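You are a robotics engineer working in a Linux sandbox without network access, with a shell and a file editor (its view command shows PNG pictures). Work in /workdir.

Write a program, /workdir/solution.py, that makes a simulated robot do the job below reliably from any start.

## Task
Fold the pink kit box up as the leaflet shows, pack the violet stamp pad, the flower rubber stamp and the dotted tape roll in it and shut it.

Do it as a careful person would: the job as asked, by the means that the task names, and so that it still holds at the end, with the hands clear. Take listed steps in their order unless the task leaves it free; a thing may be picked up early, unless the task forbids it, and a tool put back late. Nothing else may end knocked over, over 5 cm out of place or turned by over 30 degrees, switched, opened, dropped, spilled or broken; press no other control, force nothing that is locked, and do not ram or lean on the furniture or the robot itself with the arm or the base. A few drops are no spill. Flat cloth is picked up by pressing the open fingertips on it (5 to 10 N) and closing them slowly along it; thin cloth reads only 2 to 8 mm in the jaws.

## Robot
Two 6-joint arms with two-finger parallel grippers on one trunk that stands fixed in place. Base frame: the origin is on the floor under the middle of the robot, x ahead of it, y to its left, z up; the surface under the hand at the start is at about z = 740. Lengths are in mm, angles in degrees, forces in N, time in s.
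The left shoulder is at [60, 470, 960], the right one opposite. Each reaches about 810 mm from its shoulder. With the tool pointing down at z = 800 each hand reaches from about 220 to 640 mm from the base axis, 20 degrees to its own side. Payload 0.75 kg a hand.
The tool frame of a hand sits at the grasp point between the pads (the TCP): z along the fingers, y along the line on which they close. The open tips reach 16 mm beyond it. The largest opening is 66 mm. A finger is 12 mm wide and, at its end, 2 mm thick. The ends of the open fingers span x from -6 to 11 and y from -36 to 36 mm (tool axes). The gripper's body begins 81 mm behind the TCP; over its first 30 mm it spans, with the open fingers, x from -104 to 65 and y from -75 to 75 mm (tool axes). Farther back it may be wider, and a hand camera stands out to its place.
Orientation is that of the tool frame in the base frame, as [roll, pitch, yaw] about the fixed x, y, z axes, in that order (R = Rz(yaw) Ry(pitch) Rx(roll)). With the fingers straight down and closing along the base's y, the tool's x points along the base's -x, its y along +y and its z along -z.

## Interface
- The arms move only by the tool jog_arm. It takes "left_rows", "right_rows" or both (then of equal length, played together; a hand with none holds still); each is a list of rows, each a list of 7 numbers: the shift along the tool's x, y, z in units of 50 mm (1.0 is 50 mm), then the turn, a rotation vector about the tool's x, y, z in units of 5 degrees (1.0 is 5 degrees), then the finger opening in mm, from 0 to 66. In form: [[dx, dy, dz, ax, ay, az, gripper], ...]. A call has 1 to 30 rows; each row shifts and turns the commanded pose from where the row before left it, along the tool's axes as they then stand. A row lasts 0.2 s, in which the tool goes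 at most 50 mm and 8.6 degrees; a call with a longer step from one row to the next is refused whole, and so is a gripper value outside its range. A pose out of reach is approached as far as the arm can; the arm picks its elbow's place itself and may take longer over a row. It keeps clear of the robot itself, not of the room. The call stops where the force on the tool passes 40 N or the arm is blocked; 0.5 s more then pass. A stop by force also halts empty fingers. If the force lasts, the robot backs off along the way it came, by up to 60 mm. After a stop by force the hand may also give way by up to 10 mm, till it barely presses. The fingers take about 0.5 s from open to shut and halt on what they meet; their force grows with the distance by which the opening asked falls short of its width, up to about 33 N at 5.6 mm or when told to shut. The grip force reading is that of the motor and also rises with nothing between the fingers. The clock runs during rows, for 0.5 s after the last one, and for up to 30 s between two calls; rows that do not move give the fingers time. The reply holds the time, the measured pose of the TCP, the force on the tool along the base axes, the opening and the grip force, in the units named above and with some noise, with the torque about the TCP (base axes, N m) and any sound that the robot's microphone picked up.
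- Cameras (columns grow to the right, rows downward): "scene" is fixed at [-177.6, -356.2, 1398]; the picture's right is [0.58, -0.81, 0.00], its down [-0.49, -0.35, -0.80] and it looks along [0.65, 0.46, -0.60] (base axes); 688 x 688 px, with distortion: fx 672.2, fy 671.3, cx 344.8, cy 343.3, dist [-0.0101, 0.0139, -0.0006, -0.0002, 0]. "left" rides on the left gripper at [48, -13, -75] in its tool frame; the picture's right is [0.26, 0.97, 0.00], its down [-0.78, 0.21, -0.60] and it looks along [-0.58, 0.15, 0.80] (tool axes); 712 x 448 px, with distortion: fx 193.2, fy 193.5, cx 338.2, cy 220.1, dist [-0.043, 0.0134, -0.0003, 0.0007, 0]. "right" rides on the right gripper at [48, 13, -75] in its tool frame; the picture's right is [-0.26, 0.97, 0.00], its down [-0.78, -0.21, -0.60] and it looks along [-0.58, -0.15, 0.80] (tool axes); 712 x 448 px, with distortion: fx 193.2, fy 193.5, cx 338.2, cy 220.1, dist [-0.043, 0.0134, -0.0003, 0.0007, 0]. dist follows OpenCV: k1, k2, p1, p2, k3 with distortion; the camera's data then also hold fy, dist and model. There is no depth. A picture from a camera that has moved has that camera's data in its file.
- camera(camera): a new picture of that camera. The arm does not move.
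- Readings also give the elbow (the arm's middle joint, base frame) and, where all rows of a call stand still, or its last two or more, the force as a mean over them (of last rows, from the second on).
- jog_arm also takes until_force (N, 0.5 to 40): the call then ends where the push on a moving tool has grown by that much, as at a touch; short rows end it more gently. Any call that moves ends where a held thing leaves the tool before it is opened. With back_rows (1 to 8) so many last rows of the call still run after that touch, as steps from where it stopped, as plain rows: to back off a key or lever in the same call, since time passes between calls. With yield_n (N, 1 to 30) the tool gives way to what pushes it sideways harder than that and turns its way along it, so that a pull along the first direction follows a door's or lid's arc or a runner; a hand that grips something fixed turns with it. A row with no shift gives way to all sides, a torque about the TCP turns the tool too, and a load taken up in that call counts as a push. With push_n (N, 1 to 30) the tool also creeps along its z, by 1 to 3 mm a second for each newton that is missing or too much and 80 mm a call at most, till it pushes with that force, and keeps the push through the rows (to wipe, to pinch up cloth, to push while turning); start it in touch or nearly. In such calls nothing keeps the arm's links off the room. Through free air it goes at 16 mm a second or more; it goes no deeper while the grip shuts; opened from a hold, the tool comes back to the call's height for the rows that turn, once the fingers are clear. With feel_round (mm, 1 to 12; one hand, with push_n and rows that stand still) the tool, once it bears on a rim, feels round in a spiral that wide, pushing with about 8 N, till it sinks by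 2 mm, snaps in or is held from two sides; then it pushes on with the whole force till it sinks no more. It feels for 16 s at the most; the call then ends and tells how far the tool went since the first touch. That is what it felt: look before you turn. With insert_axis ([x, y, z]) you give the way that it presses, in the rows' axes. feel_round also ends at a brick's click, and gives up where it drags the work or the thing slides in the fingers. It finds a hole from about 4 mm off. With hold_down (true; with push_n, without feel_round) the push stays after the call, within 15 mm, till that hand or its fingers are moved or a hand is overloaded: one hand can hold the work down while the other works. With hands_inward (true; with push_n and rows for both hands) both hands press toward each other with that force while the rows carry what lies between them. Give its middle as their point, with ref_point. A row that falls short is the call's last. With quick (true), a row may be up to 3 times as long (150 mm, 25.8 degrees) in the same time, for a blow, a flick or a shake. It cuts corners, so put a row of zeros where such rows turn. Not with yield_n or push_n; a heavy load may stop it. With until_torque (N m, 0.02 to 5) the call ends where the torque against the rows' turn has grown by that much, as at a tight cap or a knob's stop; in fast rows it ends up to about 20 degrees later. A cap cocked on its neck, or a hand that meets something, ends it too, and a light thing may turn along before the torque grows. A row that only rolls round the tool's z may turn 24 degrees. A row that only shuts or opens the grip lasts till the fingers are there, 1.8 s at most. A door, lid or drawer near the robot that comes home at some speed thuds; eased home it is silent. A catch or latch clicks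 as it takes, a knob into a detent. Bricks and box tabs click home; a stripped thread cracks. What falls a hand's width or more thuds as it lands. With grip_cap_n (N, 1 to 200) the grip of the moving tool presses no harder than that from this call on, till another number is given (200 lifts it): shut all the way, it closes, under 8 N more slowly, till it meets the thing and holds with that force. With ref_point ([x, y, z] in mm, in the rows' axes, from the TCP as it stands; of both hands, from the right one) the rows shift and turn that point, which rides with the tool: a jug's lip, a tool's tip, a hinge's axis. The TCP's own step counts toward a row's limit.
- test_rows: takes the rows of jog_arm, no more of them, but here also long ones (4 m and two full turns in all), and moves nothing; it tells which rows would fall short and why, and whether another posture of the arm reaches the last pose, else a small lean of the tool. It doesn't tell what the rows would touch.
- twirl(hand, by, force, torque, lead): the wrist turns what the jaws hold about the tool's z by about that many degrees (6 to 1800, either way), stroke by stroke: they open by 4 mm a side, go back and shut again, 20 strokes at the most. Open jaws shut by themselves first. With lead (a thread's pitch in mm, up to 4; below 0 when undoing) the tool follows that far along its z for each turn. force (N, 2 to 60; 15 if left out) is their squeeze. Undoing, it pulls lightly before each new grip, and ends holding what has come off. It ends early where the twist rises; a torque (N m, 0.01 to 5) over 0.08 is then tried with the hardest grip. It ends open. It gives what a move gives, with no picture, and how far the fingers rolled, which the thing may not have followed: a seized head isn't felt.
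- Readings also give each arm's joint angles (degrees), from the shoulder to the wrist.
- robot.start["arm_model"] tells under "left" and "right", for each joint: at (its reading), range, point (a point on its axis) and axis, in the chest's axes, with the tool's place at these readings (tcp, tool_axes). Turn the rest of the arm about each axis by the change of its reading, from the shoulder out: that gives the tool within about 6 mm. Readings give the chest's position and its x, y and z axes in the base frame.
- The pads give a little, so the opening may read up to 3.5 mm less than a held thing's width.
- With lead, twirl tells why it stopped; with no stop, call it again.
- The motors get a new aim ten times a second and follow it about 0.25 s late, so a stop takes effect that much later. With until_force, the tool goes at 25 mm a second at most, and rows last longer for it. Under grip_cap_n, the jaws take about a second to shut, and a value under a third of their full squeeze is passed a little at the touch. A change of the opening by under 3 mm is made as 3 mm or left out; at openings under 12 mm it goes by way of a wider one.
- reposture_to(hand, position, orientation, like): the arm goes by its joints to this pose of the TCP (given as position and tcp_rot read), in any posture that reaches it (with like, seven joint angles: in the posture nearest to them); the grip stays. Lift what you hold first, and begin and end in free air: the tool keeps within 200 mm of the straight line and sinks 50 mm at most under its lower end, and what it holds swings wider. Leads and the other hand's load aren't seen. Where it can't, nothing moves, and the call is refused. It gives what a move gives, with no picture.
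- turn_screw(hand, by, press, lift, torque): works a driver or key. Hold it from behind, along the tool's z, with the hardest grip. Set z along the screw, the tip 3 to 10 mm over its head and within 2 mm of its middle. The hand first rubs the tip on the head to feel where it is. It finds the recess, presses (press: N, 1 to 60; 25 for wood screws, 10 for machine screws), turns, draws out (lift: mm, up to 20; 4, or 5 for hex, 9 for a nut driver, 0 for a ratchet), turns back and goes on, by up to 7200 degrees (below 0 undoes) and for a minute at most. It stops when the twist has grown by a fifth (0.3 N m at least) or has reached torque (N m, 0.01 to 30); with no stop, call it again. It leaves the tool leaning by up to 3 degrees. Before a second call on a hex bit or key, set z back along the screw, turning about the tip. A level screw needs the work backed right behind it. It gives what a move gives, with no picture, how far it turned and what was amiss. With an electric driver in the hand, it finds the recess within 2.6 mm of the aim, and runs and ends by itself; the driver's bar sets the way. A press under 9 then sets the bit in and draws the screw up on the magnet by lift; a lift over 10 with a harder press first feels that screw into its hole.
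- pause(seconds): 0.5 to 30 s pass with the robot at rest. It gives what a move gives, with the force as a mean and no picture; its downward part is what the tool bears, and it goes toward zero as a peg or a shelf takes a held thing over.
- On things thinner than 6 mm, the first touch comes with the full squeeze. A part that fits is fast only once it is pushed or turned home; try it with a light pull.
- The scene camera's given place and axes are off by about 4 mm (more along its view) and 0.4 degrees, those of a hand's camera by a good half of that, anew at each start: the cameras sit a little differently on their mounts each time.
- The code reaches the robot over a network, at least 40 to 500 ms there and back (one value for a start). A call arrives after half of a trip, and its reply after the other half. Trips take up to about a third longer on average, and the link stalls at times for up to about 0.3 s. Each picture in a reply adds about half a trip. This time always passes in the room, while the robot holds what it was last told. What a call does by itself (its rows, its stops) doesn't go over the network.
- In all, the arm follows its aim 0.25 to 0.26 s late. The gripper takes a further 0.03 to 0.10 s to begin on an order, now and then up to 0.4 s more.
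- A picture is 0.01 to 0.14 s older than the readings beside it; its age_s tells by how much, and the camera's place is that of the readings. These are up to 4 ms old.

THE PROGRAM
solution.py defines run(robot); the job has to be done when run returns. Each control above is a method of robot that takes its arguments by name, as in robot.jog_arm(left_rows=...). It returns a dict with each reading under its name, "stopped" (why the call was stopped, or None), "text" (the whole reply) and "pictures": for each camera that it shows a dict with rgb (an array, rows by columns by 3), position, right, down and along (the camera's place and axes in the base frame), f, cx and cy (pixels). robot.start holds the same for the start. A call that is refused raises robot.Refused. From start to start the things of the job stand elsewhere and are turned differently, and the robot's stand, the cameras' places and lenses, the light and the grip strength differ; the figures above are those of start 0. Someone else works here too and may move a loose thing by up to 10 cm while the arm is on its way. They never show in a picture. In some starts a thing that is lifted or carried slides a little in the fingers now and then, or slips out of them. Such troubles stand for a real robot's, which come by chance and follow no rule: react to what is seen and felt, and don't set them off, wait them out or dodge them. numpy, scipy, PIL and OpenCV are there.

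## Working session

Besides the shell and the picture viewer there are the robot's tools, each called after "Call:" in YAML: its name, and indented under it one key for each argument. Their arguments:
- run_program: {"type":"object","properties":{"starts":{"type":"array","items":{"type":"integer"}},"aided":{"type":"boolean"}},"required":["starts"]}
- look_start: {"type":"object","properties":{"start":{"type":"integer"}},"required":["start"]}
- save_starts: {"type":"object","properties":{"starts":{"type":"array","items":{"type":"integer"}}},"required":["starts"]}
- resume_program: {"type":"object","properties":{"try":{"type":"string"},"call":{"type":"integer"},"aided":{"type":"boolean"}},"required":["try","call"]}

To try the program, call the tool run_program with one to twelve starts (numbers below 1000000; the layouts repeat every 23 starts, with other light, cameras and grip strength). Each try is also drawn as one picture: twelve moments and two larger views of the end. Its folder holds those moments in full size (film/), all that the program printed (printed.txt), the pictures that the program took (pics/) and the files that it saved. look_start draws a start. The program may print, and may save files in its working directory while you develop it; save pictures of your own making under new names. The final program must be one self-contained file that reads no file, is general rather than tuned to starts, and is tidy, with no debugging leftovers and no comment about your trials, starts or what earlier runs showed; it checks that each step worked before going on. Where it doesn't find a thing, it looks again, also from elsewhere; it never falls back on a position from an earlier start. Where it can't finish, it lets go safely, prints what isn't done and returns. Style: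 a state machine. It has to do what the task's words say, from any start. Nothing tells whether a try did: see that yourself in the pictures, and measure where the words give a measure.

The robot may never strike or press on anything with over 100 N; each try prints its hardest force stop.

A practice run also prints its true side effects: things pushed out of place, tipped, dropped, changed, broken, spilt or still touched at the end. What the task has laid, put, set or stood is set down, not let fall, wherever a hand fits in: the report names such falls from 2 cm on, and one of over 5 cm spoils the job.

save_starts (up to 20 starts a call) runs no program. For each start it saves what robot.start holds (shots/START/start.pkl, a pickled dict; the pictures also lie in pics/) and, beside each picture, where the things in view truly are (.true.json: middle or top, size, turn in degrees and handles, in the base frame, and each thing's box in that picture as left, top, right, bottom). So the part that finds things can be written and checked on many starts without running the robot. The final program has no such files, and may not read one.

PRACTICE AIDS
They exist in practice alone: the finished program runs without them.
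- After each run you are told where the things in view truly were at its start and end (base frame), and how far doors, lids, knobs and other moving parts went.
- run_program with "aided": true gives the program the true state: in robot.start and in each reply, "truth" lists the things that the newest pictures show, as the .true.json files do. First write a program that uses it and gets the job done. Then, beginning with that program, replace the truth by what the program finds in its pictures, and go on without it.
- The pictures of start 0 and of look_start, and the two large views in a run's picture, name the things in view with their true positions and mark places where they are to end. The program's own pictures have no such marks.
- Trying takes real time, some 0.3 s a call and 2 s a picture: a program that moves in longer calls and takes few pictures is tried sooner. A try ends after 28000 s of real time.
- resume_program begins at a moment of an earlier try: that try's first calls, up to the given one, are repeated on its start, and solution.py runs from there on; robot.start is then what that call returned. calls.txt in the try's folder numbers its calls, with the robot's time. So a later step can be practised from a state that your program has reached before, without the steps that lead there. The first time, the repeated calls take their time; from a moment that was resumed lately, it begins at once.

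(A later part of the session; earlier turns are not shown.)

```bash
cd /workdir && cat src/1_geometry.py src/2_vision.py
```

```text
"""Folds the pink kit box, packs the stamp pad, the stamp and the tape roll in it and shuts it.

A hinged model of the card is tracked with the hand cameras, together with the errors of the arms'
joints. Card springs back, so each panel is bent past its place and then measured. The job is a state
machine (STATES, at the end): a state checks its own result, and after trouble the hands let go, the
box is found again and the state is tried anew. Lengths are in mm, forces in N, angles in degrees
(joints and the tracker's state in radians).
"""
import re
from collections import Counter
from itertools import product

import cv2
import numpy as np
from numpy import degrees as deg, radians as rad
from numpy.linalg import norm
from scipy.ndimage import distance_transform_edt, map_coordinates
from scipy.spatial.transform import Rotation


class Trouble(Exception):
    """A step has not worked."""


# ---------------------------------------------------------------- poses and arms

HANDS = ('left', 'right')
OTHER = {'left': 'right', 'right': 'left'}
ZERO = np.zeros(3)
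DOWN = np.array([0, 0, -1.])
TABLE = 740.
TIP = 16.9                          # from the TCP to the fingertips
PAD = np.array([2.5, 0, TIP])       # the middle of the shut fingertips
UPPER_ARM, FOREARM, WRIST = np.array([59.55, 300.]), 300., 199.7
TOOL_AXES = np.array([[0, 0, 1.], [0, 1, 0], [-1, 0, 0]])


def turn(vector):
    return cv2.Rodrigues(np.asarray(vector, float))[0]


def turn_of(R):
    return Rotation.from_matrix(R).as_rotvec()


def Rx(a):
    return turn([a, 0, 0])


def Ry(a):
    return turn([0, a, 0])


def Rz(a):
    return turn([0, 0, a])


def unit(v):
    return np.asarray(v, float) / (norm(v) + 1e-12)


def wrap(angle, period=360):
    return (angle + period / 2) % period - period / 2


def pose(R=np.eye(3), p=ZERO):
    T = np.eye(4)
    T[:3, :3], T[:3, 3] = R, p
    return T


def flat_pose(x, y, yaw, z):
    return pose(Rz(rad(yaw)), [x, y, z])


def yaw_of(T):
    return deg(np.arctan2(T[1, 0], T[0, 0]))


def inv(T):
    return pose(T[:3, :3].T, -T[:3, :3].T @ T[:3, 3])


def app(T, points):
    return np.asarray(points, float) @ T[:3, :3].T + T[:3, 3]


def up(T, height):
    return pose(p=[0, 0, height]) @ T


def at(R, place, point):
    """The pose with axes R that has the given point of the tool at the place."""
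    return pose(R, np.asarray(place, float) - R @ np.asarray(point, float))


def between(A, B, t):
    return pose(A[:3, :3] @ turn(t * turn_of(A[:3, :3].T @ B[:3, :3])), A[:3, 3] + t * (B[:3, 3] - A[:3, 3]))


def fingers_down(closing):
    y = unit([closing[0], closing[1], 0])
    return np.stack([np.cross(y, DOWN), y, DOWN], 1)


def pointing(bearing, tilt, roll=0):
    """Tool axes with the fingers tilted from straight down toward the bearing."""
    return Rz(rad(bearing)) @ Ry(rad(90 - tilt)) @ Rx(rad(roll)) @ TOOL_AXES


def lowest_tip(R, opening, side=0):
    """The lowest point of the fingertips, or of the one on the given side, in tool axes."""
    def lowest(values, axis):
        return values.mean() if abs(R[2, axis]) < .02 else values[np.argmin(values * R[2, axis])]
    ys = np.array([side] if side else [-1, 1]) * opening / 2
    return np.array([lowest(np.array([-6., 11]), 0), lowest(ys, 1), TIP])


def shoulder(hand):
    return np.array([60., 470. if hand == 'left' else -470., 960.])


def bearing(hand, place):
    return deg(np.arctan2(place[1] - shoulder(hand)[1], place[0] - shoulder(hand)[0]))


def chain(hand, q):
    """The tool's pose, and a point and the axis of each joint."""
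    s = -1 if hand == 'left' else 1
    start, R0 = shoulder(hand), Rz(s * q[0])
    R1 = R0 @ Ry(q[1])
    elbow, R2 = start + R1 @ [UPPER_ARM[0], 0, UPPER_ARM[1]], R1 @ Ry(q[2] - np.pi / 2)
    wrist, R3 = elbow + R2[:, 0] * FOREARM, R2 @ Rx(s * q[3])
    R4 = R3 @ Ry(q[4])
    T = pose(R4 @ Rx(s * q[5]) @ TOOL_AXES, wrist + R4[:, 0] * WRIST)
    axes = [[0, 0, s], R0[:, 1], R0[:, 1], s * R2[:, 0], R3[:, 1], s * R4[:, 0]]
    return T, np.array([start, start, elbow, wrist, wrist, wrist]), np.array(axes)


def fk(hand, q):
    return chain(hand, q)[0]


def ik(hand, T):
    """The joints for a pose, with the elbow up and the wrist bent down; None out of reach."""
    s = -1 if hand == 'left' else 1
    w = T[:3, 3] - T[:3, 2] * WRIST - shoulder(hand)
    out, upper = np.hypot(w[0], w[1]), norm(UPPER_ARM)
    cosine = (upper ** 2 + w @ w - FOREARM ** 2) / (2 * upper * norm(w))
    if abs(cosine) >= 1:
        return None
    rise = np.arctan2(w[2], out) + np.arccos(cosine)
    dip = np.arctan2(upper * np.sin(rise) - w[2], out - upper * np.cos(rise))
    yaw, lift = np.arctan2(w[1], w[0]), np.arctan2(UPPER_ARM[1], UPPER_ARM[0]) - rise
    M = (Rz(yaw) @ Ry(dip)).T @ T[:3, :3] @ TOOL_AXES.T
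    return np.array([s * yaw, lift, dip - lift + np.pi / 2, s * np.arctan2(M[1, 0], -M[2, 0]),
                     np.arccos(np.clip(M[0, 0], -1, 1)), s * np.arctan2(M[0, 1], M[0, 2])])


def read_pose(reading, hand):
    R = Rotation.from_euler('xyz', reading[hand + '_tcp_rot'], degrees=True).as_matrix()
    return pose(R, reading[hand + '_position'])


def read_joints(reading, hand):
    return rad(np.array(reading[hand + '_joint angles'])[[0, 1, 3, 4, 5, 6]])


# ---------------------------------------------------------------- the card

def mirrored(outline):
    return [(-x, y) for x, y in outline[::-1]]


HALF = 1.4                          # half the card's thickness
SIDE = [(91.5, -68.3), (141, -68.3), (141, 68.3), (91.5, 68.3)]
BACK_EAR = [(95, 68.3), (139, 68.3), (139, 105.5), (128.7, 125), (95, 125)]
FRONT_EAR = [(95, -68.3), (95, -128.8), (129, -128.8), (139, -108), (139, -68.3)]
WING = [(87, 127.3), (96, 129.3), (105.3, 135.6), (116, 148.7), (128, 172), (128, 231), (87, 247.5)]
TAB = [(33, -174.8), (35, -177.8), (66, -177.8), (68, -174.8), (86, -174.8), (88.5, -127.3)]
# name: parent, a point and the axis of the crease, outline; as they lie in the flat blank, front at -y
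PANELS = {
    'base': (None, None, None, [(-91.5, -71.5), (91.5, -71.5), (91.5, 71.5), (-91.5, 71.5)]),
    'right side': ('base', (91.5, 0), (0, -1), SIDE),
    'left side': ('base', (-91.5, 0), (0, 1), mirrored(SIDE)),
    'right back ear': ('right side', (0, 68.3), (1, 0), BACK_EAR),
    'left back ear': ('left side', (0, 68.3), (1, 0), mirrored(BACK_EAR)),
    'right front ear': ('right side', (0, -68.3), (-1, 0), FRONT_EAR),
    'left front ear': ('left side', (0, -68.3), (-1, 0), mirrored(FRONT_EAR)),
    'front wall': ('base', (0, -71.5), (-1, 0), [(-92, -120.7), (92, -120.7), (92, -71.5), (-92, -71.5)]),
    'wall top': ('front wall', (0, -120.7), (-1, 0),
                 [(-88.5, -127.3), (88.5, -127.3), (88.5, -120.7), (-88.5, -120.7)]),
    'inner wall': ('wall top', (0, -127.3), (-1, 0), mirrored(TAB) + TAB),
    'back wall': ('base', (0, 71.5), (1, 0), [(-92, 71.5), (92, 71.5), (92, 120.7), (-92, 120.7)]),
    'lid': ('back wall', (0, 120.7), (1, 0), [(-87.8, 120.7), (87.8, 120.7), (87.8, 254.1), (-87.8, 254.1)]),
    'right wing': ('lid', (87, 0), (0, -1), WING),
    'left wing': ('lid', (-87, 0), (0, 1), mirrored(WING)),
    'flap': ('lid', (0, 253.3), (1, 0), [(-82.4, 253.3), (82.4, 253.3), (70.4, 294.3), (-70.4, 294.3)]),
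}
NAMES = list(PANELS)
HINGES = NAMES[1:]
DEPTH = {'right side': 49.5, 'left side': 49.5, 'right wing': 41, 'left wing': 41, 'flap': 41, 'wall top': 54.1}
WALL, LID = 49.2, 133.              # height of the front and back walls, length of the lid


def panel_poses(box, angles):
    poses = {'base': box}
    for name in HINGES:
        parent, point, axis, _ = PANELS[name]
        R, p = turn(np.array([*axis, 0.]) * rad(angles.get(name, 0))), np.array([*point, 0.])
        poses[name] = poses[parent] @ pose(R, p - R @ p)
    return poses


def crease(poses, name):
    """Axes on a crease: x toward the panel as it lies flat, y along the crease, z off its parent."""
    parent, point, axis, _ = PANELS[name]
    axis = np.array([*axis, 0.])
    return poses[parent] @ pose(np.stack([np.cross(-DOWN, axis), -axis, -DOWN], 1), [*point, 0])


def radial(angle):
    """In a crease's axes: the way along a panel that stands at the angle, and the way it folds."""
    c, s = np.cos(rad(angle)), np.sin(rad(angle))
    return np.array([c, 0, s]), np.array([-s, 0, c])


def lineage(name):
    return [] if name == 'base' else lineage(PANELS[name][0]) + [name]


def subdivided(outline, parts=5):
    a = np.array(outline, float)
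    t = np.arange(parts)[None, :, None] / parts
    points = (a[:, None] * (1 - t) + np.roll(a, -1, 0)[:, None] * t).reshape(-1, 2)
    return np.c_[points, np.zeros(len(points))]


RIMS = {name: subdivided(PANELS[name][3]) for name in NAMES}


def outlines(poses):
    return [app(poses[name], RIMS[name]) for name in NAMES]


def inside(outline, xy):
    a = np.array(outline, float)
    b, x, y = np.roll(a, -1, 0), xy[:, 0:1], xy[:, 1:2]
    with np.errstate(all='ignore'):
        left = x < a[:, 0] + (y - a[:, 1]) * (b[:, 0] - a[:, 0]) / (b[:, 1] - a[:, 1])
    return (((a[:, 1] > y) != (b[:, 1] > y)) & left).sum(1) % 2 == 1


def hidden(poses, eye, points):
    """Whether the rays from the eye through the points meet any panel."""
    met = np.zeros(len(points), bool)
    for name in NAMES:
        back = inv(poses[name])
        e, p = app(back, eye), app(back, points)
        t = e[2] / np.where(np.abs(e[2] - p[:, 2]) < 1e-9, 1e-9, e[2] - p[:, 2])
        met |= (t > 0) & inside(PANELS[name][3], (e + t[:, None] * (p - e))[:, :2])
    return met


# ---------------------------------------------------------------- pictures

CARD_COLOUR = np.array([.4117, .2957, .2927])
CELL = 4.                           # the plan of the table: rows go along x, columns along y
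PLAN_X, PLAN_Y = np.arange(120, 780, CELL), np.arange(-600, 600, CELL)
PLAN = np.stack(np.meshgrid(PLAN_X, PLAN_Y, indexing='ij'), -1)


def project(lens, camera, points):
    """Pixels of points; those far outside the view stay outside it, on their side."""
    d = app(inv(camera), points)
    z = np.maximum(d[..., 2], np.hypot(d[..., 0], d[..., 1]) / 2.8 + 1e-9)
    x, y = d[..., 0] / z, d[..., 1] / z
    k1, k2, p1, p2, k3 = lens['dist']
    r2 = x * x + y * y
    k = 1 + k1 * r2 + k2 * r2 ** 2 + k3 * r2 ** 3
    return np.stack([lens['f'] * (x * k + 2 * p1 * x * y + p2 * (r2 + 2 * x * x)) + lens['cx'],
                     lens['fy'] * (y * k + p1 * (r2 + 2 * y * y) + 2 * p2 * x * y) + lens['cy']], -1)


def sample(image, pixels, order=1):
    return map_coordinates(image, [pixels[..., 1], pixels[..., 0]], order=order, mode='nearest')


def peaks(profiles, places):
    """Place and height of each profile's peak."""
    j, i = np.clip(profiles.argmax(1), 1, profiles.shape[1] - 2), np.arange(len(profiles))
    a, b, c = profiles[i, j - 1], profiles[i, j], profiles[i, j + 1]
    shift = np.clip(.5 * (a - c) / np.minimum(a - 2 * b + c, -1e-9), -.5, .5)
    return places[j] + (places[1] - places[0]) * shift, b


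def climb(score, start, steps, halvings):
    """Raises the score by changing one number at a time, in ever smaller steps."""
    best, top = np.array(start, float), score(start)
    for scale in .5 ** np.arange(halvings):
        for _ in range(12):
            before = top
            for step in np.r_[np.diag(steps), -np.diag(steps)] * scale:
                value = score(best + step)
                if value > top:
                    best, top = best + step, value
            if top == before:
                break
    return best, top


def on_plan(shapes):
    """The cells of the plan under the outlines."""
    mask = np.zeros(PLAN.shape[:2], np.uint8)
    for points in shapes:
        cells = (points[:, 1::-1] - [PLAN_Y[0], PLAN_X[0]]) / CELL
        cv2.fillPoly(mask, [np.round(cells * 16).astype(np.int32)], 1, shift=4)
    return mask > 0


def plan_value(layer, points):
    return sample(layer, (np.asarray(points)[..., 1::-1] - [PLAN_Y[0], PLAN_X[0]]) / CELL)


def distance_to(mask):
    return distance_transform_edt(~mask) * CELL if mask.any() else np.full(mask.shape, 999.)


class View:
    """A hand camera's picture with the arm's readings, and the hues that tell things apart."""

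    def __init__(self, hand, picture, reading, gains):
        self.hand, self.lens = hand, picture
        U, _, V = np.linalg.svd(np.stack([picture['right'], picture['down'], picture['along']], 1))
        self.q, self.tool = read_joints(reading, hand), read_pose(reading, hand)
        self.mount = inv(self.tool) @ pose(U @ V, picture['position'])
        self.opening = reading[hand + '_gripper_width']
        self.rgb = cv2.GaussianBlur(picture['rgb'].astype(np.float32), (0, 0), .6) * np.float32(gains)
        total = self.rgb.sum(-1)
        self.light = total / 3
        self.red = (self.rgb[..., 0] - self.rgb[..., 1]) / (total + 20)
        self.warm = (self.rgb[..., 1] - self.rgb[..., 2]) / (total + 20)
        lit = self.light[np.abs(self.red) > .04]
        self.level = np.percentile(lit, 70) if len(lit) > 50 else 120
        dark = (self.light < .5 * self.level) & (self.red < .05) | (self.light < .25 * self.level)
        self.dark = cv2.dilate(dark.astype(np.uint8), np.ones((3, 3)))
        pink = self.red - np.maximum(self.warm - .045, 0) - np.maximum(-self.warm - .04, 0)
        self.card = np.clip((pink - .035) / .04, -1, 1) * (1 - self.dark)    # 1 card, -1 not, 0 unknown

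    def paint(self, camera, shapes):
        mask = np.zeros(self.light.shape, np.uint8)
        for points in shapes:
            cv2.fillPoly(mask, [np.round(project(self.lens, camera, points) * 16).astype(np.int32)], 1, shift=4)
        return mask

    def from_above(self, camera, layer, height):
        """A layer of the picture laid out on the plan; 0 where it is out of view or seen too flat."""
        points = np.dstack([PLAN, np.full(PLAN.shape[:2], height)])
        pixels = project(self.lens, camera, points).astype(np.float32)
        steep = norm(PLAN - camera[:2, 3], axis=-1) < 2 * (camera[2, 3] - height)
        return cv2.remap(layer.astype(np.float32), pixels[..., 0], pixels[..., 1], cv2.INTER_LINEAR) * steep


def total_under(layer, mask):
    return cv2.mean(layer, mask)[0] * cv2.countNonZero(mask)


# ---------------------------------------------------------------- tracking the box and the arms' errors

# The state: six joint errors and six camera errors for each arm, the box's place and turn, the hinges,
# and the shake of the one picture.
ARM, BOX, ANGLES, SHAKE, SIZE = {'left': 0, 'right': 12}, 24, 30, 44, 50
FINGER_EDGES = [((-1.6, .2, 16), (-23.7, 6.3, -45), 14), ((7.9, 4.1, 16), (16.4, 21.2, -25), 12),
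                ((0, .1, 16.3), (6, .1, 16.3), 3)]
CARRIES = np.array([[hinge in lineage(name) for hinge in HINGES] for name in NAMES])


def edge_samples():
    """Points along the panels' edges, with their outward normals, panels and edge numbers."""
    rows = []
    for k, name in enumerate(NAMES):
        corners = np.array(PANELS[name][3], float)
        for j, (a, b) in enumerate(zip(corners, np.roll(corners, -1, 0))):
< truncated lines 384-417 >
...he card's and the fingers' outlines to the pictures."""

    def __init__(self):
        self.x, self.postures = np.zeros(SIZE), {}
        self.x[BOX:BOX + 3] = 400, 100, TABLE + HALF
        arm = [*rad([1.5, 1.5, 1.5, 3, 3, 3]), 2.5, 2.5, 3, *rad([.2] * 3)]
        self.P = np.diag(np.array(arm * 2 + [30, 30, .3, 1e-4, 1e-4, rad(6)] + [1e-4] * 20) ** 2)

    def box(self, x=None):
        b = (self.x if x is None else x)[BOX:ANGLES]
        return pose(Rz(b[5]) @ Ry(b[4]) @ Rx(b[3]), b[:3])

    def angles(self, x=None):
        return dict(zip(HINGES, deg((self.x if x is None else x)[ANGLES:SHAKE])))

    def poses(self, x=None):
        return panel_poses(self.box(x), self.angles(x))

    def crease(self, name):
        return crease(self.poses(), name)

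    def offsets(self, hand):
        return self.x[ARM[hand]:ARM[hand] + 6]

    def reset(self, i, value, sigma):
        self.x[i] = value
        self.P[i, :] = self.P[:, i] = 0
        self.P[i, i] = sigma ** 2

    def expect(self, name, angle, sigma):
        self.reset(ANGLES + HINGES.index(name), rad(angle), rad(sigma))

    def place(self, box):
        self.x[[BOX, BOX + 1, BOX + 5]] = box[0, 3], box[1, 3], rad(yaw_of(box))

    def loosen(self, shift):
        """Allows for the box having slid by about so much."""
        free = [BOX, BOX + 1, BOX + 5]
        self.P[free, free] += np.array([shift, shift, rad(shift / 3)]) ** 2

    def true_pose(self, hand, q, tool, x=None):
        errors = (self.x if x is None else x)[ARM[hand]:ARM[hand] + 6]
        return fk(hand, q + errors) @ inv(fk(hand, q)) @ tool

    def mount(self, view, x):
        errors = x[ARM[view.hand] + 6:ARM[view.hand] + 12]
        return pose(p=errors[:3]) @ view.mount @ pose(turn(errors[3:]))

    def camera(self, view, x=None):
        x = self.x if x is None else x
        shake = pose(turn(x[SHAKE + 3:]), x[SHAKE:SHAKE + 3])
        return self.true_pose(view.hand, view.q, view.tool, x) @ self.mount(view, x) @ shake

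    def finger_edges(self, view, x, reach):
        """Measures the fingers' edges: sensitivities, pixel errors and weights."""
        rows = []
        for side, (a, b, count) in product((-1, 1), FINGER_EDGES):
            a, b, core = [np.array([p[0], side * (p[1] + view.opening / 2), p[2]]) for p in (a, b, (3, 1, 0))]
            rows += [(a + t * (b - a), unit(b - a), core) for t in np.linspace(.07, .97, count)]
        points, tangents, cores = [np.array(column) for column in zip(*rows)]
        camera, first = self.mount(view, x), ARM[view.hand] + 6
        pixels, normals, slopes = edge_pixels(view, camera, points, tangents)
        sign = np.sign((normals * (pixels - project(view.lens, camera, cores))).sum(1))[:, None]
        places = np.arange(-reach - 1.5, reach + 1.6, .5)
        light = sample(view.light, pixels[:, None] + (normals * sign)[:, None] * places[:, None])
        errors, strength = peaks((light[:, 4:] - light[:, :-4]) / (light[:, :-4] + 30), places[2:-2])
        J = -edge_rows(camera, points, slopes * sign, twists(lambda y: self.mount(view, y), x, range(first, first + 6)))
        ok = strength > .35
        return J[ok], errors[ok], np.full(ok.sum(), 3.)

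    def skyline(self, view, x):
        """The card's edge points that should be seen against something else."""
        camera, poses = self.camera(view, x), self.poses(x)
        T = np.array([poses[name] for name in NAMES])[EDGE_PANEL]
        middle = np.einsum('nij,nj->ni', T[:, :3, :3], EDGE_POINT) + T[:, :3, 3]
        outward, face = np.einsum('nij,nj->ni', T[:, :3, :3], EDGE_NORMAL), T[:, :3, 2]
        sight, tangents = camera[:3, 3] - middle, np.cross(face, outward)
        lift = face * (HALF * np.sign((sight * face).sum(1)) * ((sight * outward).sum(1) <= 0))[:, None]
        points, beyond = middle + lift, np.cross(tangents, sight)
        beyond *= (np.sign((beyond * (outward + lift)).sum(1)) / (norm(beyond, axis=1) + 1e-9))[:, None]
        pixels, normals, slopes = edge_pixels(view, camera, points, tangents)
        sign = np.where((slopes * beyond).sum(1) < 0, -1, 1)[:, None]
        ok = ((pixels > 4) & (pixels < np.array(view.light.shape[::-1]) - 5)).all(1)
        ok &= sight @ camera[:3, 2] < -.35 * norm(sight, axis=1)
        for gap in (np.full(len(ok), 2.), np.maximum(4 / (norm(slopes, axis=1) + 1e-9), 4)):
            ok[ok] = ~hidden(poses, camera[:3, 3], points[ok] + beyond[ok] * gap[ok, None])
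        return [a[ok] for a in (points, pixels, normals * sign, slopes * sign, EDGE_PANEL, EDGE_NUMBER)]

    def card_edges(self, view, x, sigmas):
        """Measures the card's edges: sensitivities, pixel errors, weights, tolerances; and how many are due."""
        points, pixels, normals, slopes, panel, number = self.skyline(view, x)
        if len(points) < 10:
            return np.zeros((0, SIZE)), ZERO[:0], ZERO[:0], ZERO[:0], 0
        own, poses = [*range(ARM[view.hand], ARM[view.hand] + 12), *range(SHAKE, SIZE)], self.poses(x)
        J = edge_rows(self.box(x), points, slopes, twists(self.box, x, range(BOX, ANGLES)))
        J -= edge_rows(self.camera(view, x), points, slopes, twists(lambda y: self.camera(view, y), x, own))
        for j, name in enumerate(HINGES):
            F = crease(poses, name)
            J[:, ANGLES + j] = CARRIES[panel, j] * (np.cross(points - F[:3, 3], F[:3, 1]) * slopes).sum(1)
        reach = np.clip(sigmas * np.sqrt(((J @ self.P) * J).sum(1)), 2.5, 40)[:, None]
        places = np.arange(-np.ceil(reach.max()) - 2, np.ceil(reach.max()) + 2.1, .5)
        line = pixels[:, None] + normals[:, None] * places[:, None]
        red, dark, places = sample(view.red, line), sample(view.dark, line, 0), places[2:-2]
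        inner, outer = red[:, :-4], red[:, 4:]
        void = (dark[:, :-4] + dark[:, 4:] > 0) | (inner < .01) | (outer > .03) | (np.abs(places) > reach + 1)
        errors, strength = peaks(np.where(void, 0, inner - outer) * (1 - .3 * np.abs(places) / (reach + 1)), places)
        ok = strength > .03
        weights = 4 / (1 + np.bincount(number[ok], minlength=number.max() + 1)[number] / 4)
        due = (~dark[:, 2:-2][:, np.abs(places) < 2.6].any(1)).sum()
        return J[ok], errors[ok], weights[ok], np.maximum(reach[ok, 0] / 5, .5), due

    def update(self, view, fingers=False):
        """Takes a picture in if the model can be fitted to it, and tells whether it could."""
        joints = np.arange(6) + ARM[view.hand]
        moved = np.abs(view.q - self.postures.get(view.hand, view.q + 1)).max()
        self.P[joints, joints] += rad(.25) ** 2 * min(moved / .5, 1)
        self.postures[view.hand] = view.q
        for i, sigma in enumerate([.3] * 3 + [rad(.08)] * 3):
            self.reset(SHAKE + i, 0, sigma)
        x = self.x
        for _ in range(3):
            x, information, view.fit = self.fit(view, x, fingers)
            if view.fit > .85:
                break
        if view.fit < .5:
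            return False
        P = np.linalg.inv(information)
        self.x, self.P = x, (P + P.T) / 2
        return True

    def fit(self, view, x, fingers):
        """A robust fit from x on, in ever narrower searches; also gives the share of the edges that it meets."""
        prior = np.linalg.inv(self.P)
        for k, sigmas in enumerate((3, 2.5, 1.7, 1.2, .8, .5, .3, .15, .05)):
            J, errors, weights, tolerance, due = self.card_edges(view, x, sigmas)
            count, power, step = len(errors), 1 if k < 4 else 2, np.zeros(SIZE)
            if fingers:
                more = self.finger_edges(view, x, max(2, 12 - 2 * k))
                J, errors, weights = [np.r_[a, b] for a, b in zip((J, errors, weights), more)]
                tolerance = np.r_[tolerance, np.full(len(errors) - count, max(.5, 2.5 - .5 * k))]
            for _ in range(8):
                w = weights * (.5 / tolerance / (1 + ((errors - J @ step) / tolerance) ** 2)) ** power
                information = J.T @ (J * w[:, None]) + prior
                step = np.linalg.solve(information, J.T @ (w * errors) - prior @ (x - self.x))
            x = x + step
        return x, information, (np.abs(errors - J @ step)[:count] < 1.2).sum() / max(due, 25)

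    def search(self, view):
        """Looks for the box, folded as it is, anywhere on the table."""
        seen, found = view.from_above(self.camera(view), view.card, TABLE + HALF), []
        seen, half = np.pad(seen, 80), 80
        for yaw in range(0, 360, 5):
            shapes = outlines(panel_poses(flat_pose(PLAN_X[half], PLAN_Y[half], yaw, 0), self.angles()))
            card = on_plan(shapes)[:2 * half + 1, :2 * half + 1]
            template = card - .7 * (~card & (distance_to(card) < 24))
            _, top, _, (j, i) = cv2.minMaxLoc(cv2.matchTemplate(np.float32(seen), np.float32(template), cv2.TM_CCORR))
            found.append((top, PLAN_X[i], PLAN_Y[j], yaw))
        self.place(flat_pose(*max(found)[1:], 0))

    def match(self, view, hinges):
        """Moves the box and the given hinges (name: range) till the model covers the picture's pink."""
        camera, x, free = self.camera(view), self.x.copy(), [BOX, BOX + 1, BOX + 5]

        def cover(states, values):
            y = x.copy()
            y[states] = values
            change = norm((y - self.x)[BOX:BOX + 2]) + np.abs(deg(y - self.x)[BOX + 5:SHAKE]).sum()
            return total_under(view.card, view.paint(camera, outlines(self.poses(y)))) - 1.5 * change
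        for _ in range(1 + bool(hinges)):
            x[free] = climb(lambda values: cover(free, values), x[free], [12, 12, rad(4)], 4)[0]
            for name, (low, high) in hinges.items():
                i = ANGLES + HINGES.index(name)
                x[i] = max([x[i], *rad(np.arange(low, high + 1, 3))], key=lambda angle: cover(i, angle))
        self.place(self.box(x))
        self.loosen(4)
        for name in hinges:
            self.expect(name, self.angles(x)[name], 4)


# ---------------------------------------------------------------- the table and the things to pack

class Table:
    """A plan of the table top: how far it goes, and where other things stand on it."""

    def __init__(self, tracker, views):
        card = on_plan(outlines(tracker.poses()))
        ring = ~card & (distance_to(card) < 30)
        layers = [[view.from_above(tracker.camera(view), layer * (1 - view.dark), TABLE)
                   for layer in (1, view.red, view.warm, view.light / view.level)] for view in views]
        seen, red, warm, light = np.moveaxis(np.array(layers), 1, 0)
        seen = seen > .99
        self.hue = np.median(red[seen & ring]), np.median(warm[seen & ring])
        bare = (seen & self.is_bare(red, warm)).any(0) | card
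        bare = cv2.morphologyEx(bare.astype(np.uint8), cv2.MORPH_OPEN, np.ones((3, 3)))
        parts = cv2.connectedComponents(bare, connectivity=4)[1]
        hull = cv2.convexHull(np.argwhere(parts == np.median(parts[card]))[:, ::-1].astype(np.int32))
        self.top = cv2.fillConvexPoly(np.zeros_like(bare), hull, 1) > 0
        self.taken = cv2.morphologyEx(np.uint8(self.top & (bare == 0)), cv2.MORPH_OPEN, np.ones((3, 3))) > 0
        self.edge = np.median(PLAN_X[self.top[:, np.abs(PLAN_Y - 50) < 200].argmax(0)])
        white = (seen & (np.abs(red - .01) < .025) & (np.abs(warm - .03) < .04) & (light > .8)).any(0)
        white &= (bare == 0) & (PLAN[..., 0] > self.edge + 150) & (distance_to(self.top) < 60)
        self.to_leaflet = distance_to(cv2.morphologyEx(np.uint8(white), cv2.MORPH_OPEN, np.ones((8, 8))) > 0)

    def is_bare(self, red, warm):
        return (np.abs(red - self.hue[0]) < .028) & (np.abs(warm - self.hue[1]) < .035)


def is_violet(view):
    return (view.warm < -.05) & (view.red > .01)


def is_yellow(view):
    return (view.warm > .165) & (view.red > .03)


def is_wood(view):
    return (view.warm > .06) & (view.warm <= .165) & (view.red > .025)


class Item:
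    """A thing to pack: its size as it lies, its place and turn, and its place in the box."""

    def __init__(self, name, size, is_colour, slot, is_round=False):
        self.name, self.is_colour, self.slot = name, is_colour, slot
        self.flat_size = self.size = size
        self.is_round, self.place = is_round, None

    def pose(self):
        return flat_pose(*self.place, TABLE)

    def corners(self, place=None, size=None):
        length, width, height = size or self.size
        if self.is_round and length == width:
            rim = [(length / 2 * np.cos(a), width / 2 * np.sin(a)) for a in np.arange(16) * np.pi / 8]
        else:
            rim = [(x * length / 2, y * width / 2) for x, y in ((1, 1), (-1, 1), (-1, -1), (1, -1))]
        T = flat_pose(*(self.place if place is None else place), TABLE)
        return app(T, [(x, y, z) for z in (0, height) for x, y in rim])

    def footprint(self):
        corners = self.corners()
        return corners[:len(corners) // 2]

    def radius(self):
        return norm(self.footprint()[0, :2] - self.place[:2])

    def find(self, view, camera, table, region):
        """Looks for the item in a region of the plan. Gives how well it was seen, its place and its size."""
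        own = self.is_colour(view)
        others = (is_violet(view) | is_yellow(view) | is_wood(view)) & ~own
        ground = (view.card > .5) & ~own | table.is_bare(view.red, view.warm)
        votes = np.float32(own) - ground - (others if self.is_colour is is_wood else 0)
        blob = cv2.blur(view.from_above(camera, np.float32(own) - .5 * others, TABLE + 15), (11, 11)) * region
        blob *= cv2.blur(view.from_above(camera, ground, TABLE + 15), (27, 27)) > .3
        if blob.max() < .15:
            return 0, None, None

        def cover(place, size, layer=votes):
            hull = cv2.convexHull(np.float32(project(view.lens, camera, self.corners(place, size))))
            mask = cv2.fillConvexPoly(np.zeros(own.shape, np.uint8), np.int32(np.round(hull * 16)), 1, shift=4)
            return total_under(layer, mask)
        length, width, height = self.flat_size
        xy, fits = PLAN[np.unravel_index(blob.argmax(), blob.shape)], []
        for size, weight in (self.flat_size, 1), ((length, height, width), .85):
            for yaw in (0, 45, 90, 135):
                place, score = climb(lambda p: cover(p, size), [*xy, yaw], [6, 6, 16], 5)
                fits.append((score * weight, tuple(place), size))
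        _, place, size = max(fits)
        pixels = project(view.lens, camera, self.corners(place, size))
        whole = (pixels > 0).all() and (pixels < own.shape[::-1]).all()
        share = cover(place, size) / (cover(place, size, np.ones_like(votes)) + 1)
        return share * (1 if whole else .5), np.array(place), size


def kit_items():
    return [Item('stamp pad', (70, 46, 17), is_violet, (0, 3)),
            Item('rubber stamp', (42, 42, 19), is_wood, (-54, 3)),
            Item('tape roll', (45, 45, 18), is_yellow, (55, 3), is_round=True)]
```

```bash
cd /workdir && sed -n 118,156p src/2_vision.py; cat src/3_rig.py
```

```text
        corners = np.array(PANELS[name][3], float)
        for j, (a, b) in enumerate(zip(corners, np.roll(corners, -1, 0))):
            length = norm(b - a)
            for t in np.linspace(3 / length, 1 - 3 / length, int(length / 5) if length >= 8 else 0):
                rows.append(([*(a + t * (b - a)), 0], unit([b[1] - a[1], a[0] - b[0], 0]), k, 20 * k + j))
    return [np.array(column) for column in zip(*rows)]


EDGE_POINT, EDGE_NORMAL, EDGE_PANEL, EDGE_NUMBER = edge_samples()


def twists(frame, x, states):
    """Small motions of frame(x), in its own axes, per unit of each listed state."""
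    back, out = inv(frame(x)), np.zeros((6, SIZE))
    for i in states:
        D = back @ frame(x + 1e-5 * np.eye(SIZE)[i])
        out[:, i] = np.array([*D[:3, 3], D[2, 1], D[0, 2], D[1, 0]]) / 1e-5
    return out


def edge_rows(frame, points, slopes, motions):
    """How far edges that are fixed in the frame move in the picture as the frame makes these motions."""
    return np.c_[slopes @ frame[:3, :3], np.cross(points - frame[:3, 3], slopes) @ frame[:3, :3]] @ motions


def edge_pixels(view, camera, points, tangents):
    """Pixels of edge points, the edges' normals there, and pixels moved along them per mm."""
    pixels = project(view.lens, camera, points)
    G = np.stack([project(view.lens, camera, points + .01 * e) - pixels for e in np.eye(3)], -1) / .01
    t = np.einsum('nij,nj->ni', G, tangents)
    normals = np.c_[t[:, 1], -t[:, 0]] / (norm(t, axis=1)[:, None] + 1e-12)
    return pixels, normals, np.einsum('ni,nij->nj', normals, G)


class Tracker:
    """A Kalman filter that fits the card's and the fingers' outlines to the pictures."""

    def __init__(self):
        self.x, self.postures = np.zeros(SIZE), {}
# ---------------------------------------------------------------- driving the soft arms

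STIFFNESS = np.array([73, 276, 260, 62, 100, 60.])      # of the joints, N m per radian
PARK = {'left': pose(pointing(-20, 0), [280, 400, 1020]), 'right': pose(pointing(20, 0), [280, -400, 1020])}
FULL_GRIP = 200


def lead(q, way):
    """How far the command has to lead joints that move the given ways, for friction and sag."""
    out = UPPER_ARM[0] * np.cos(q[1]) + UPPER_ARM[1] * np.sin(q[1])
    friction = np.array([.22, .36 + .0017 * abs(out), .48, .13, .13, .13])
    return rad(friction * way + [0, -.1 - .0007 * out, -.07, 0, 0, 0])


class Arm:
    """What an arm was last told: the commanded pose, and the joints, grip and push that were meant."""

    def __init__(self, hand, reading):
        self.hand, self.grip = hand, float(np.clip(reading[hand + '_gripper_width'], 0, 66))
        self.start_over(reading)

    def start_over(self, reading):
        self.command, self.goal, self.push = read_pose(reading, self.hand), self.joints(reading), ZERO
        self.pull, self.way, self.run = self.goal, np.zeros(6), np.zeros(6)

    def joints(self, reading):
        coarse, fine = read_joints(reading, self.hand), ik(self.hand, read_pose(reading, self.hand))
        return fine if fine is not None and np.abs(fine - coarse).max() < .005 else coarse

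    def command_for(self, q, push):
        """The pose to ask for so that the arm gets to q and its fingertips push with the given force."""
        T, points, axes = chain(self.hand, q)
        pull = q + np.cross(axes, app(T, [0, 0, 16]) - points) @ push / 1000 / STIFFNESS
        moved = np.abs(pull - self.pull) > rad(.04)
        way = np.where(moved, np.sign(pull - self.pull), self.way)
        self.run = np.where(way == self.way, self.run, 0) + np.abs(pull - self.pull) * moved
        self.way, self.pull = way, np.where(moved, pull, self.pull)
        return fk(self.hand, pull + lead(q, way))

    def learn(self, reading):
        """After a move through free air: puts the joints' miss down to our record of the command."""
        miss = self.goal - self.joints(reading)
        if np.abs(miss[[3, 5]]).max() > rad(.8):
            miss[[3, 5]] = miss[[3, 5]].sum() / 2 * np.cos(self.goal[4])
        miss = .8 * np.where(self.run > rad(.1), miss, 0)
        self.command = self.command @ inv(fk(self.hand, self.goal)) @ fk(self.hand, self.goal - miss)
        self.pull = self.pull - miss


class Rig:
    """The robot and all that is known of the scene. Poses here are true ones, not the arms' readings."""

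    def __init__(self, robot):
        self.robot, self.reading, self.tracker = robot, robot.start, Tracker()
        self.arms = {hand: Arm(hand, robot.start) for hand in HANDS}
        self.gains = {hand: np.ones(3) for hand in HANDS}
        self.table, self.items = None, kit_items()
        self.clicks = 0
        self.keeps = .6             # the share of a bend that a crease keeps

    def now(self, hand):
        return self.tracker.true_pose(hand, read_joints(self.reading, hand), read_pose(self.reading, hand))

    def aim(self, hand):
        return fk(hand, self.arms[hand].goal + self.tracker.offsets(hand))

    def miss(self, hand):
        return app(self.now(hand), PAD) - app(self.aim(hand), PAD)

    def opening(self, hand):
        return self.reading[hand + '_gripper_width']

    def pressing(self, hand):
        return self.arms[hand].push.any()

    def angle(self, name):
        return self.tracker.angles()[name]

    def joints(self, hand, T):
        q = ik(hand, T)
        if q is None or q[4] < rad(6):
            raise Trouble(f'a place is out of the {hand} hand\'s reach')
        return q - self.tracker.offsets(hand)

    def play(self, tracks, free=False, restarts=4, **options):
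        """Runs tracks (hand: rows of joints, grip and push) of the same length together."""
        steps, last = [], {hand: self.arms[hand].command for hand in tracks}
        for i in range(len(next(iter(tracks.values())))):
            new = {hand: self.arms[hand].command_for(track[i][0], track[i][2]) for hand, track in tracks.items()}
            moves = [inv(last[hand]) @ new[hand] for hand in tracks]
            parts = 1 + int(max(max(norm(D[:3, 3]) / 49, deg(norm(turn_of(D[:3, :3]))) / 8.4) for D in moves))
            steps += [(i, {hand: between(last[hand], new[hand], (j + 1) / parts) for hand in tracks})
                      for j in range(parts)]
            last = new
        for first in range(0, len(steps), 30):
            batch, rows = steps[first:first + 30], {hand + '_rows': [] for hand in tracks}
            for (i, step), hand in product(batch, tracks):
                arm = self.arms[hand]
                D = inv(arm.command) @ step[hand]
                arm.command, (arm.goal, arm.grip, arm.push) = step[hand], tracks[hand][i]
                rows[hand + '_rows'].append(np.r_[D[:3, 3] / 50, deg(turn_of(D[:3, :3])) / 5, arm.grip].tolist())
            self.take(self.robot.jog_arm(**rows, **options))
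            why = self.reading['stopped']
            if why:                 # a stop puts both arms' commands where the hands are
                held = {hand: (arm.goal, arm.grip, arm.push) for hand, arm in self.arms.items() if self.pressing(hand)}
                for arm in self.arms.values():
                    arm.start_over(self.reading)
                if 'left the tool' not in why or not restarts:
                    raise Trouble('a move was stopped')
                row = re.search(r'row (\d+)', why)
                i = batch[min(int(row.group(1)), len(batch)) - 1 if row else -1][0]
                rest = {hand: track[i:] for hand, track in tracks.items()}
                still = {hand: [row] * len(next(iter(rest.values()))) for hand, row in held.items()}
                return self.play({**still, **rest}, free, restarts - 1, **options)
        for hand in tracks:
            if norm(self.miss(hand)) > 35:
                raise Trouble(f'the {hand} hand is held back')
            if free and not self.pressing(hand):
                self.arms[hand].learn(self.reading)

    def take(self, reading):
        self.reading = reading
        self.clicks += sum(line.count('click') for line in reading['text'].splitlines() if line.startswith('heard'))

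    def follow(self, hand, path, **options):
        """Runs a path: rows of pose, grip and push."""
        self.play({hand: [(self.joints(hand, T), grip, push) for T, grip, push in path]}, **options)

    def go(self, hand, *goals, grip=None, push=ZERO, step=15, **options):
        """Goes in straight lines through the poses, easing into the last."""
        poses, A = [], self.aim(hand)
        for k, B in enumerate(goals):
            length = norm(A[:3, 3] - B[:3, 3])
            n = int(np.ceil(max(length / step, deg(norm(turn_of(A[:3, :3].T @ B[:3, :3]))) / 6, 1)))
            shares = list(np.arange(1, n + 1) / n)
            if k == len(goals) - 1 and length / n > 5:
                shares.insert(-1, 1 - .3 / n)
            poses += [between(A, B, t) for t in shares]
            A = B
        self.follow(hand, [(T, self.arms[hand].grip if grip is None else grip, push) for T in poses], **options)

    def jaws(self, hand, grip, rows=3, cap=FULL_GRIP):
        self.follow(hand, [(self.aim(hand), grip, ZERO)] * rows, grip_cap_n=cap)

    def swing(self, hand, T, grip=None):
        """A track to the pose that is straight in the joints."""
        arm, q = self.arms[hand], self.joints(hand, T)
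        n = max(1, int(np.ceil((np.abs(q - arm.goal) / rad([3, 3, 3, 6, 6, 7])).max())))
        return [(arm.goal + (q - arm.goal) * t / n, arm.grip if grip is None else grip, ZERO)
                for t in [*range(1, n), n - .4, n - .1, n]]

    def settle(self, hand, tries=2):
        arm = self.arms[hand]
        for _ in range(tries):
            if norm(self.miss(hand)) > .7:
                arm.pull, arm.run = arm.joints(self.reading), np.zeros(6)
                self.play({hand: [(arm.goal, arm.grip, arm.push)]}, free=True)

    def wait(self, seconds):
        self.take(self.robot.pause(seconds=seconds))

    def snap(self, hand):
        return View(hand, self.robot.camera(camera=hand)['pictures'][hand], self.reading, self.gains[hand])

    def see(self, hand, slide=1.5):
        """Corrects the box's place from where the hand is."""
        self.tracker.loosen(slide)
        if not self.tracker.update(self.snap(hand)):
            raise Trouble('the box is not as it was')


# ---------------------------------------------------------------- choosing poses

def hand_balls(hand, opening):
    """Balls (x, y, z, radius) that fill the hand's body and then its fingers, in tool axes."""
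    camera = -15 if hand == 'left' else 15
    balls = [(x, y, z, 12) for x in (-13, 18) for y in (-63, -32, 0, 32, 63) for z in (-93, -105)]
    balls += [(55, camera, -86, 15), (38, camera, -98, 10)] + [(0, 0, z, 32) for z in (-135, -165, -200)]
    balls += [(x, y, z, 15) for x in (-45, -68, -89) for y in (-11, 11) for z in (-107, -127)]
    finger = ((-11, 17, -45, 12), (9, 17, -45, 12), (0, 20, -68, 14), (-5, 11, -20, 8), (7, 11, -20, 8))
    balls += [(x, side * (opening / 2 + y), z, r) for side in (-1, 1) for x, y, z, r in finger]
    return np.array(balls, float)


def arm_balls(hand, q, opening):
    """Balls that fill the hand and the forearm; the last 15 are the fingers' and the forearm's."""
    (T, points, _), balls = chain(hand, q), hand_balls(hand, opening)
    forearm = [[*(points[3] + t * (points[2] - points[3])), 36] for t in (.15, .35, .55, .8, 1)]
    return np.r_[np.c_[app(T, balls[:, :3]), balls[:, 3]], forearm]


def arm_now(rig, hand):
    return arm_balls(hand, read_joints(rig.reading, hand) + rig.tracker.offsets(hand), rig.opening(hand))


def swept(rig, hand, path):
    return np.concatenate([arm_balls(hand, rig.joints(hand, T) + rig.tracker.offsets(hand), opening)
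                           for T, opening, *_ in path])


def gap(A, B):
    return (norm(A[:, None, :3] - B[None, :, :3], axis=2) - A[:, None, 3] - B[None, :, 3]).min()


def card_gap(poses, balls):
    gaps = []
    for name, T in poses.items():
        p = app(inv(T), balls[:, :3])
        beyond = np.maximum(np.maximum(RIMS[name].min(0) - p, p - RIMS[name].max(0)), 0)
        gaps.append((norm(beyond, axis=1) - balls[:, 3]).min() - HALF)
    return min(gaps)


def room_gap(rig, balls):
    """The least distance to the table, the robot's stand and the leaflet, which leans away."""
    x, z, r = balls[:, 0], balls[:, 2], balls[:, 3]
    gaps = np.minimum(z - TABLE, np.hypot(np.maximum(x - 178, 0), np.maximum(z - 835, 0)))
    if rig.table:
        gaps = np.minimum(gaps, plan_value(rig.table.to_leaflet, balls[:, :2]) + .25 * (z - TABLE))
    return (gaps - r).min()


def comfort(q):
    """1 or more well away from the joints' limits and a straight wrist or elbow; 0 at the least that works."""
    d = deg(q)
    return min((d[4] - 13) / 14, (122 - d[4]) / 10, (d[2] - 28) / 22, (170 - d[2]) / 10, (68 - d[1]) / 8,
               (125 - abs(d[3])) / 25, (168 - abs(d[5])) / 15)


def rate(rig, hand, path, avoid=None, fingers_clear=False):
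    """Rates rows of pose, opening and panels to keep off (or None): about 1 if easy, under 0 if not to be done."""
    marks = []
    for T, opening, panels in path:
        q = ik(hand, T)
        if q is None:
            return -9
        marks.append(comfort(q - rig.tracker.offsets(hand) * [1, 1, 1, 0, 1, 0]))
        if marks[-1] < 0:
            return marks[-1] - 1
        balls = arm_balls(hand, q, opening)
        marks.append((room_gap(rig, balls) - 1) / 8)
        if panels:
            marks.append((card_gap(panels, balls if fingers_clear else balls[:-15]) - 3) / 12)
        if avoid is not None:
            marks.append((gap(balls, avoid) - 4) / 20)
    return min(min(marks), 1) + .02 * min(np.mean(marks), 3)


def choose(options, rating, cost, purpose):
    """The option with the best rating less its cost."""
    best, top, mark = None, -np.inf, -9
    for option in sorted(options, key=lambda o: cost(*o)):
        if 1.06 - cost(*option) <= top:
            break
        value = rating(*option)
        if value - cost(*option) > top:
            best, top, mark = option, value - cost(*option), value
    if mark < -.6:
        raise Trouble('there is no way to ' + purpose)
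    return best


# ---------------------------------------------------------------- plain moves and looks

def above_all(rig, T):
    """The pose, raised if need be to the height at which a hand travels."""
    top = max(points[:, 2].max() for points in outlines(rig.tracker.poses()))
    return up(T, max(0, max(850, top + 50) - T[2, 3]))


def rise(rig, hand):
    high = above_all(rig, rig.aim(hand))
    if high[2, 3] > rig.aim(hand)[2, 3] + 1:
        rig.go(hand, high, step=25)


def park(rig, *hands):
    for hand in hands:
        if norm(rig.aim(hand)[:3, 3] - PARK[hand][:3, 3]) > 40:
            rise(rig, hand)
            rig.play({hand: rig.swing(hand, PARK[hand])}, free=True)


def travel(rig, hand, T, grip):
    """Goes over the top of the box to the pose; an idle other hand makes way."""
    rise(rig, hand)
    high, other = above_all(rig, T), arm_now(rig, OTHER[hand])
    way = [q + rig.tracker.offsets(hand) for q, _, _ in rig.swing(hand, high) + rig.swing(hand, T)[-1:]]
    if not rig.pressing(OTHER[hand]) and min(gap(arm_balls(hand, q, 66), other) for q in way) < 60:
        park(rig, OTHER[hand])
    rig.play({hand: rig.swing(hand, high, grip)}, free=True)
    if high[2, 3] > T[2, 3] + 1:
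        rig.go(hand, T, step=25, free=True)


def touch(rig, hand, R, place, tip, force):
    """Comes down on the place until the tip stalls, and presses; gives how much higher the tip stands."""
    goal = at(R, place, tip)
    rig.go(hand, up(goal, 3), step=6)
    height = app(rig.now(hand), tip)[2] - place[2]
    for depth in np.arange(1, -10, -2.):
        rig.go(hand, up(goal, depth))
        before, height = height, app(rig.now(hand), tip)[2] - place[2]
        if before - height < .7 and height - depth > 1.2:
            rig.go(hand, up(goal, height), push=DOWN * force)
            return height
    raise Trouble('a fingertip found nothing to press on')


def hold(rig, hand, spots, path, panels=None):
    """Presses the box down on one of the spots (panel, x, y), clear of the other hand's path."""
    avoid, poses, grip = swept(rig, OTHER[hand], path), rig.tracker.poses(), 12

    def contact(k, toward, tilt, roll):
        R = pointing(toward, tilt) @ Rz(rad(roll))
        return R, app(poses[spots[k][0]], [*spots[k][1:], HALF]), lowest_tip(R, grip)

    def rating(*option):
        T = at(*contact(*option))
        return rate(rig, hand, [(T, grip, panels or poses), (T, grip, poses), (up(T, 60), grip, None)], avoid)
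    bearings = np.arange(0, 121, 30) * (-1 if hand == 'left' else 1)
    option = choose(product(range(len(spots)), bearings, (10, 20, 30, 40), (0, 180)), rating,
                    lambda k, toward, tilt, roll: tilt / 300 + k / 100, 'hold the box down')
    travel(rig, hand, up(at(*contact(*option)), 12), grip)
    touch(rig, hand, *contact(*option), 24)


def unhold(rig, hand, height=20):
    T = rig.aim(hand)
    rig.go(hand, T)
    rig.go(hand, up(T, height), step=8)


def look_down(rig, hand, target, across, distance):
    """A picture of the target from above, with its long side along the given direction."""
    b, poses = rad(bearing(hand, target)), rig.tracker.poses()
    avoid = arm_now(rig, OTHER[hand]) if rig.pressing(OTHER[hand]) else None

    def vantage(tilt, flip, twist, farther):
        R = turn(rad(tilt) * np.array([np.sin(b), -np.cos(b), 0])) @ fingers_down(Rz(rad(flip + twist)) @ across)
        return at(R, target, np.array([48, 0, -75]) + (distance + farther) * np.array([-.14, 0, .99]))
    option = choose(product((0, 10, 20, 30, 40), (0, 180), (0, -25, 25), (0, 40, 80, -40)),
                    lambda *o: rate(rig, hand, [(up(vantage(*o), dz), 66, poses) for dz in (0, -15)], avoid, True),
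                    lambda tilt, flip, twist, farther: tilt / 120 + abs(twist) / 150 + abs(farther) / 250, 'look')
    travel(rig, hand, vantage(*option), 66)
    return rig.snap(hand)


def inspect(rig, hand, spot, axis, distance, hinges=None):
    """Looks down on a spot of the blank, finds the box again and measures the hinges (name: range)."""
    tracker, hinges = rig.tracker, hinges or {}
    for attempt in range(3):
        box = tracker.box()
        view = look_down(rig, hand, app(box, [*spot, 0]), box[:3, axis], distance + 50 * attempt)
        before = tracker.x.copy(), tracker.P.copy()
        tracker.match(view, hinges)
        if tracker.update(view):
            return view
        tracker.x, tracker.P = before
        if attempt and not rig.pressing(OTHER[hand]):
            find_box(rig, hand, hinges)
    raise Trouble('the box does not look as it should')


def find_box(rig, hand, hinges=None, fingers=False):
    """Searches the table for the box, from one place after another."""
    tracker = rig.tracker
    x, y = np.clip(tracker.box()[:2, 3], [350, -100], [450, 150])
    for dx, dy in (0, 40), (70, 0), (-60, 0), (0, -100), (0, 150):
        view = look_down(rig, hand, np.array([x + dx, y + dy, TABLE]), [0, 1, 0], 350)
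        before = tracker.x.copy(), tracker.P.copy()
        tracker.search(view)
        tracker.match(view, hinges or {})
        tracker.loosen(10)
        if tracker.update(view, fingers) and view.fit > .65:
            return view
        tracker.x, tracker.P = before
    raise Trouble('the box is not to be found')
```

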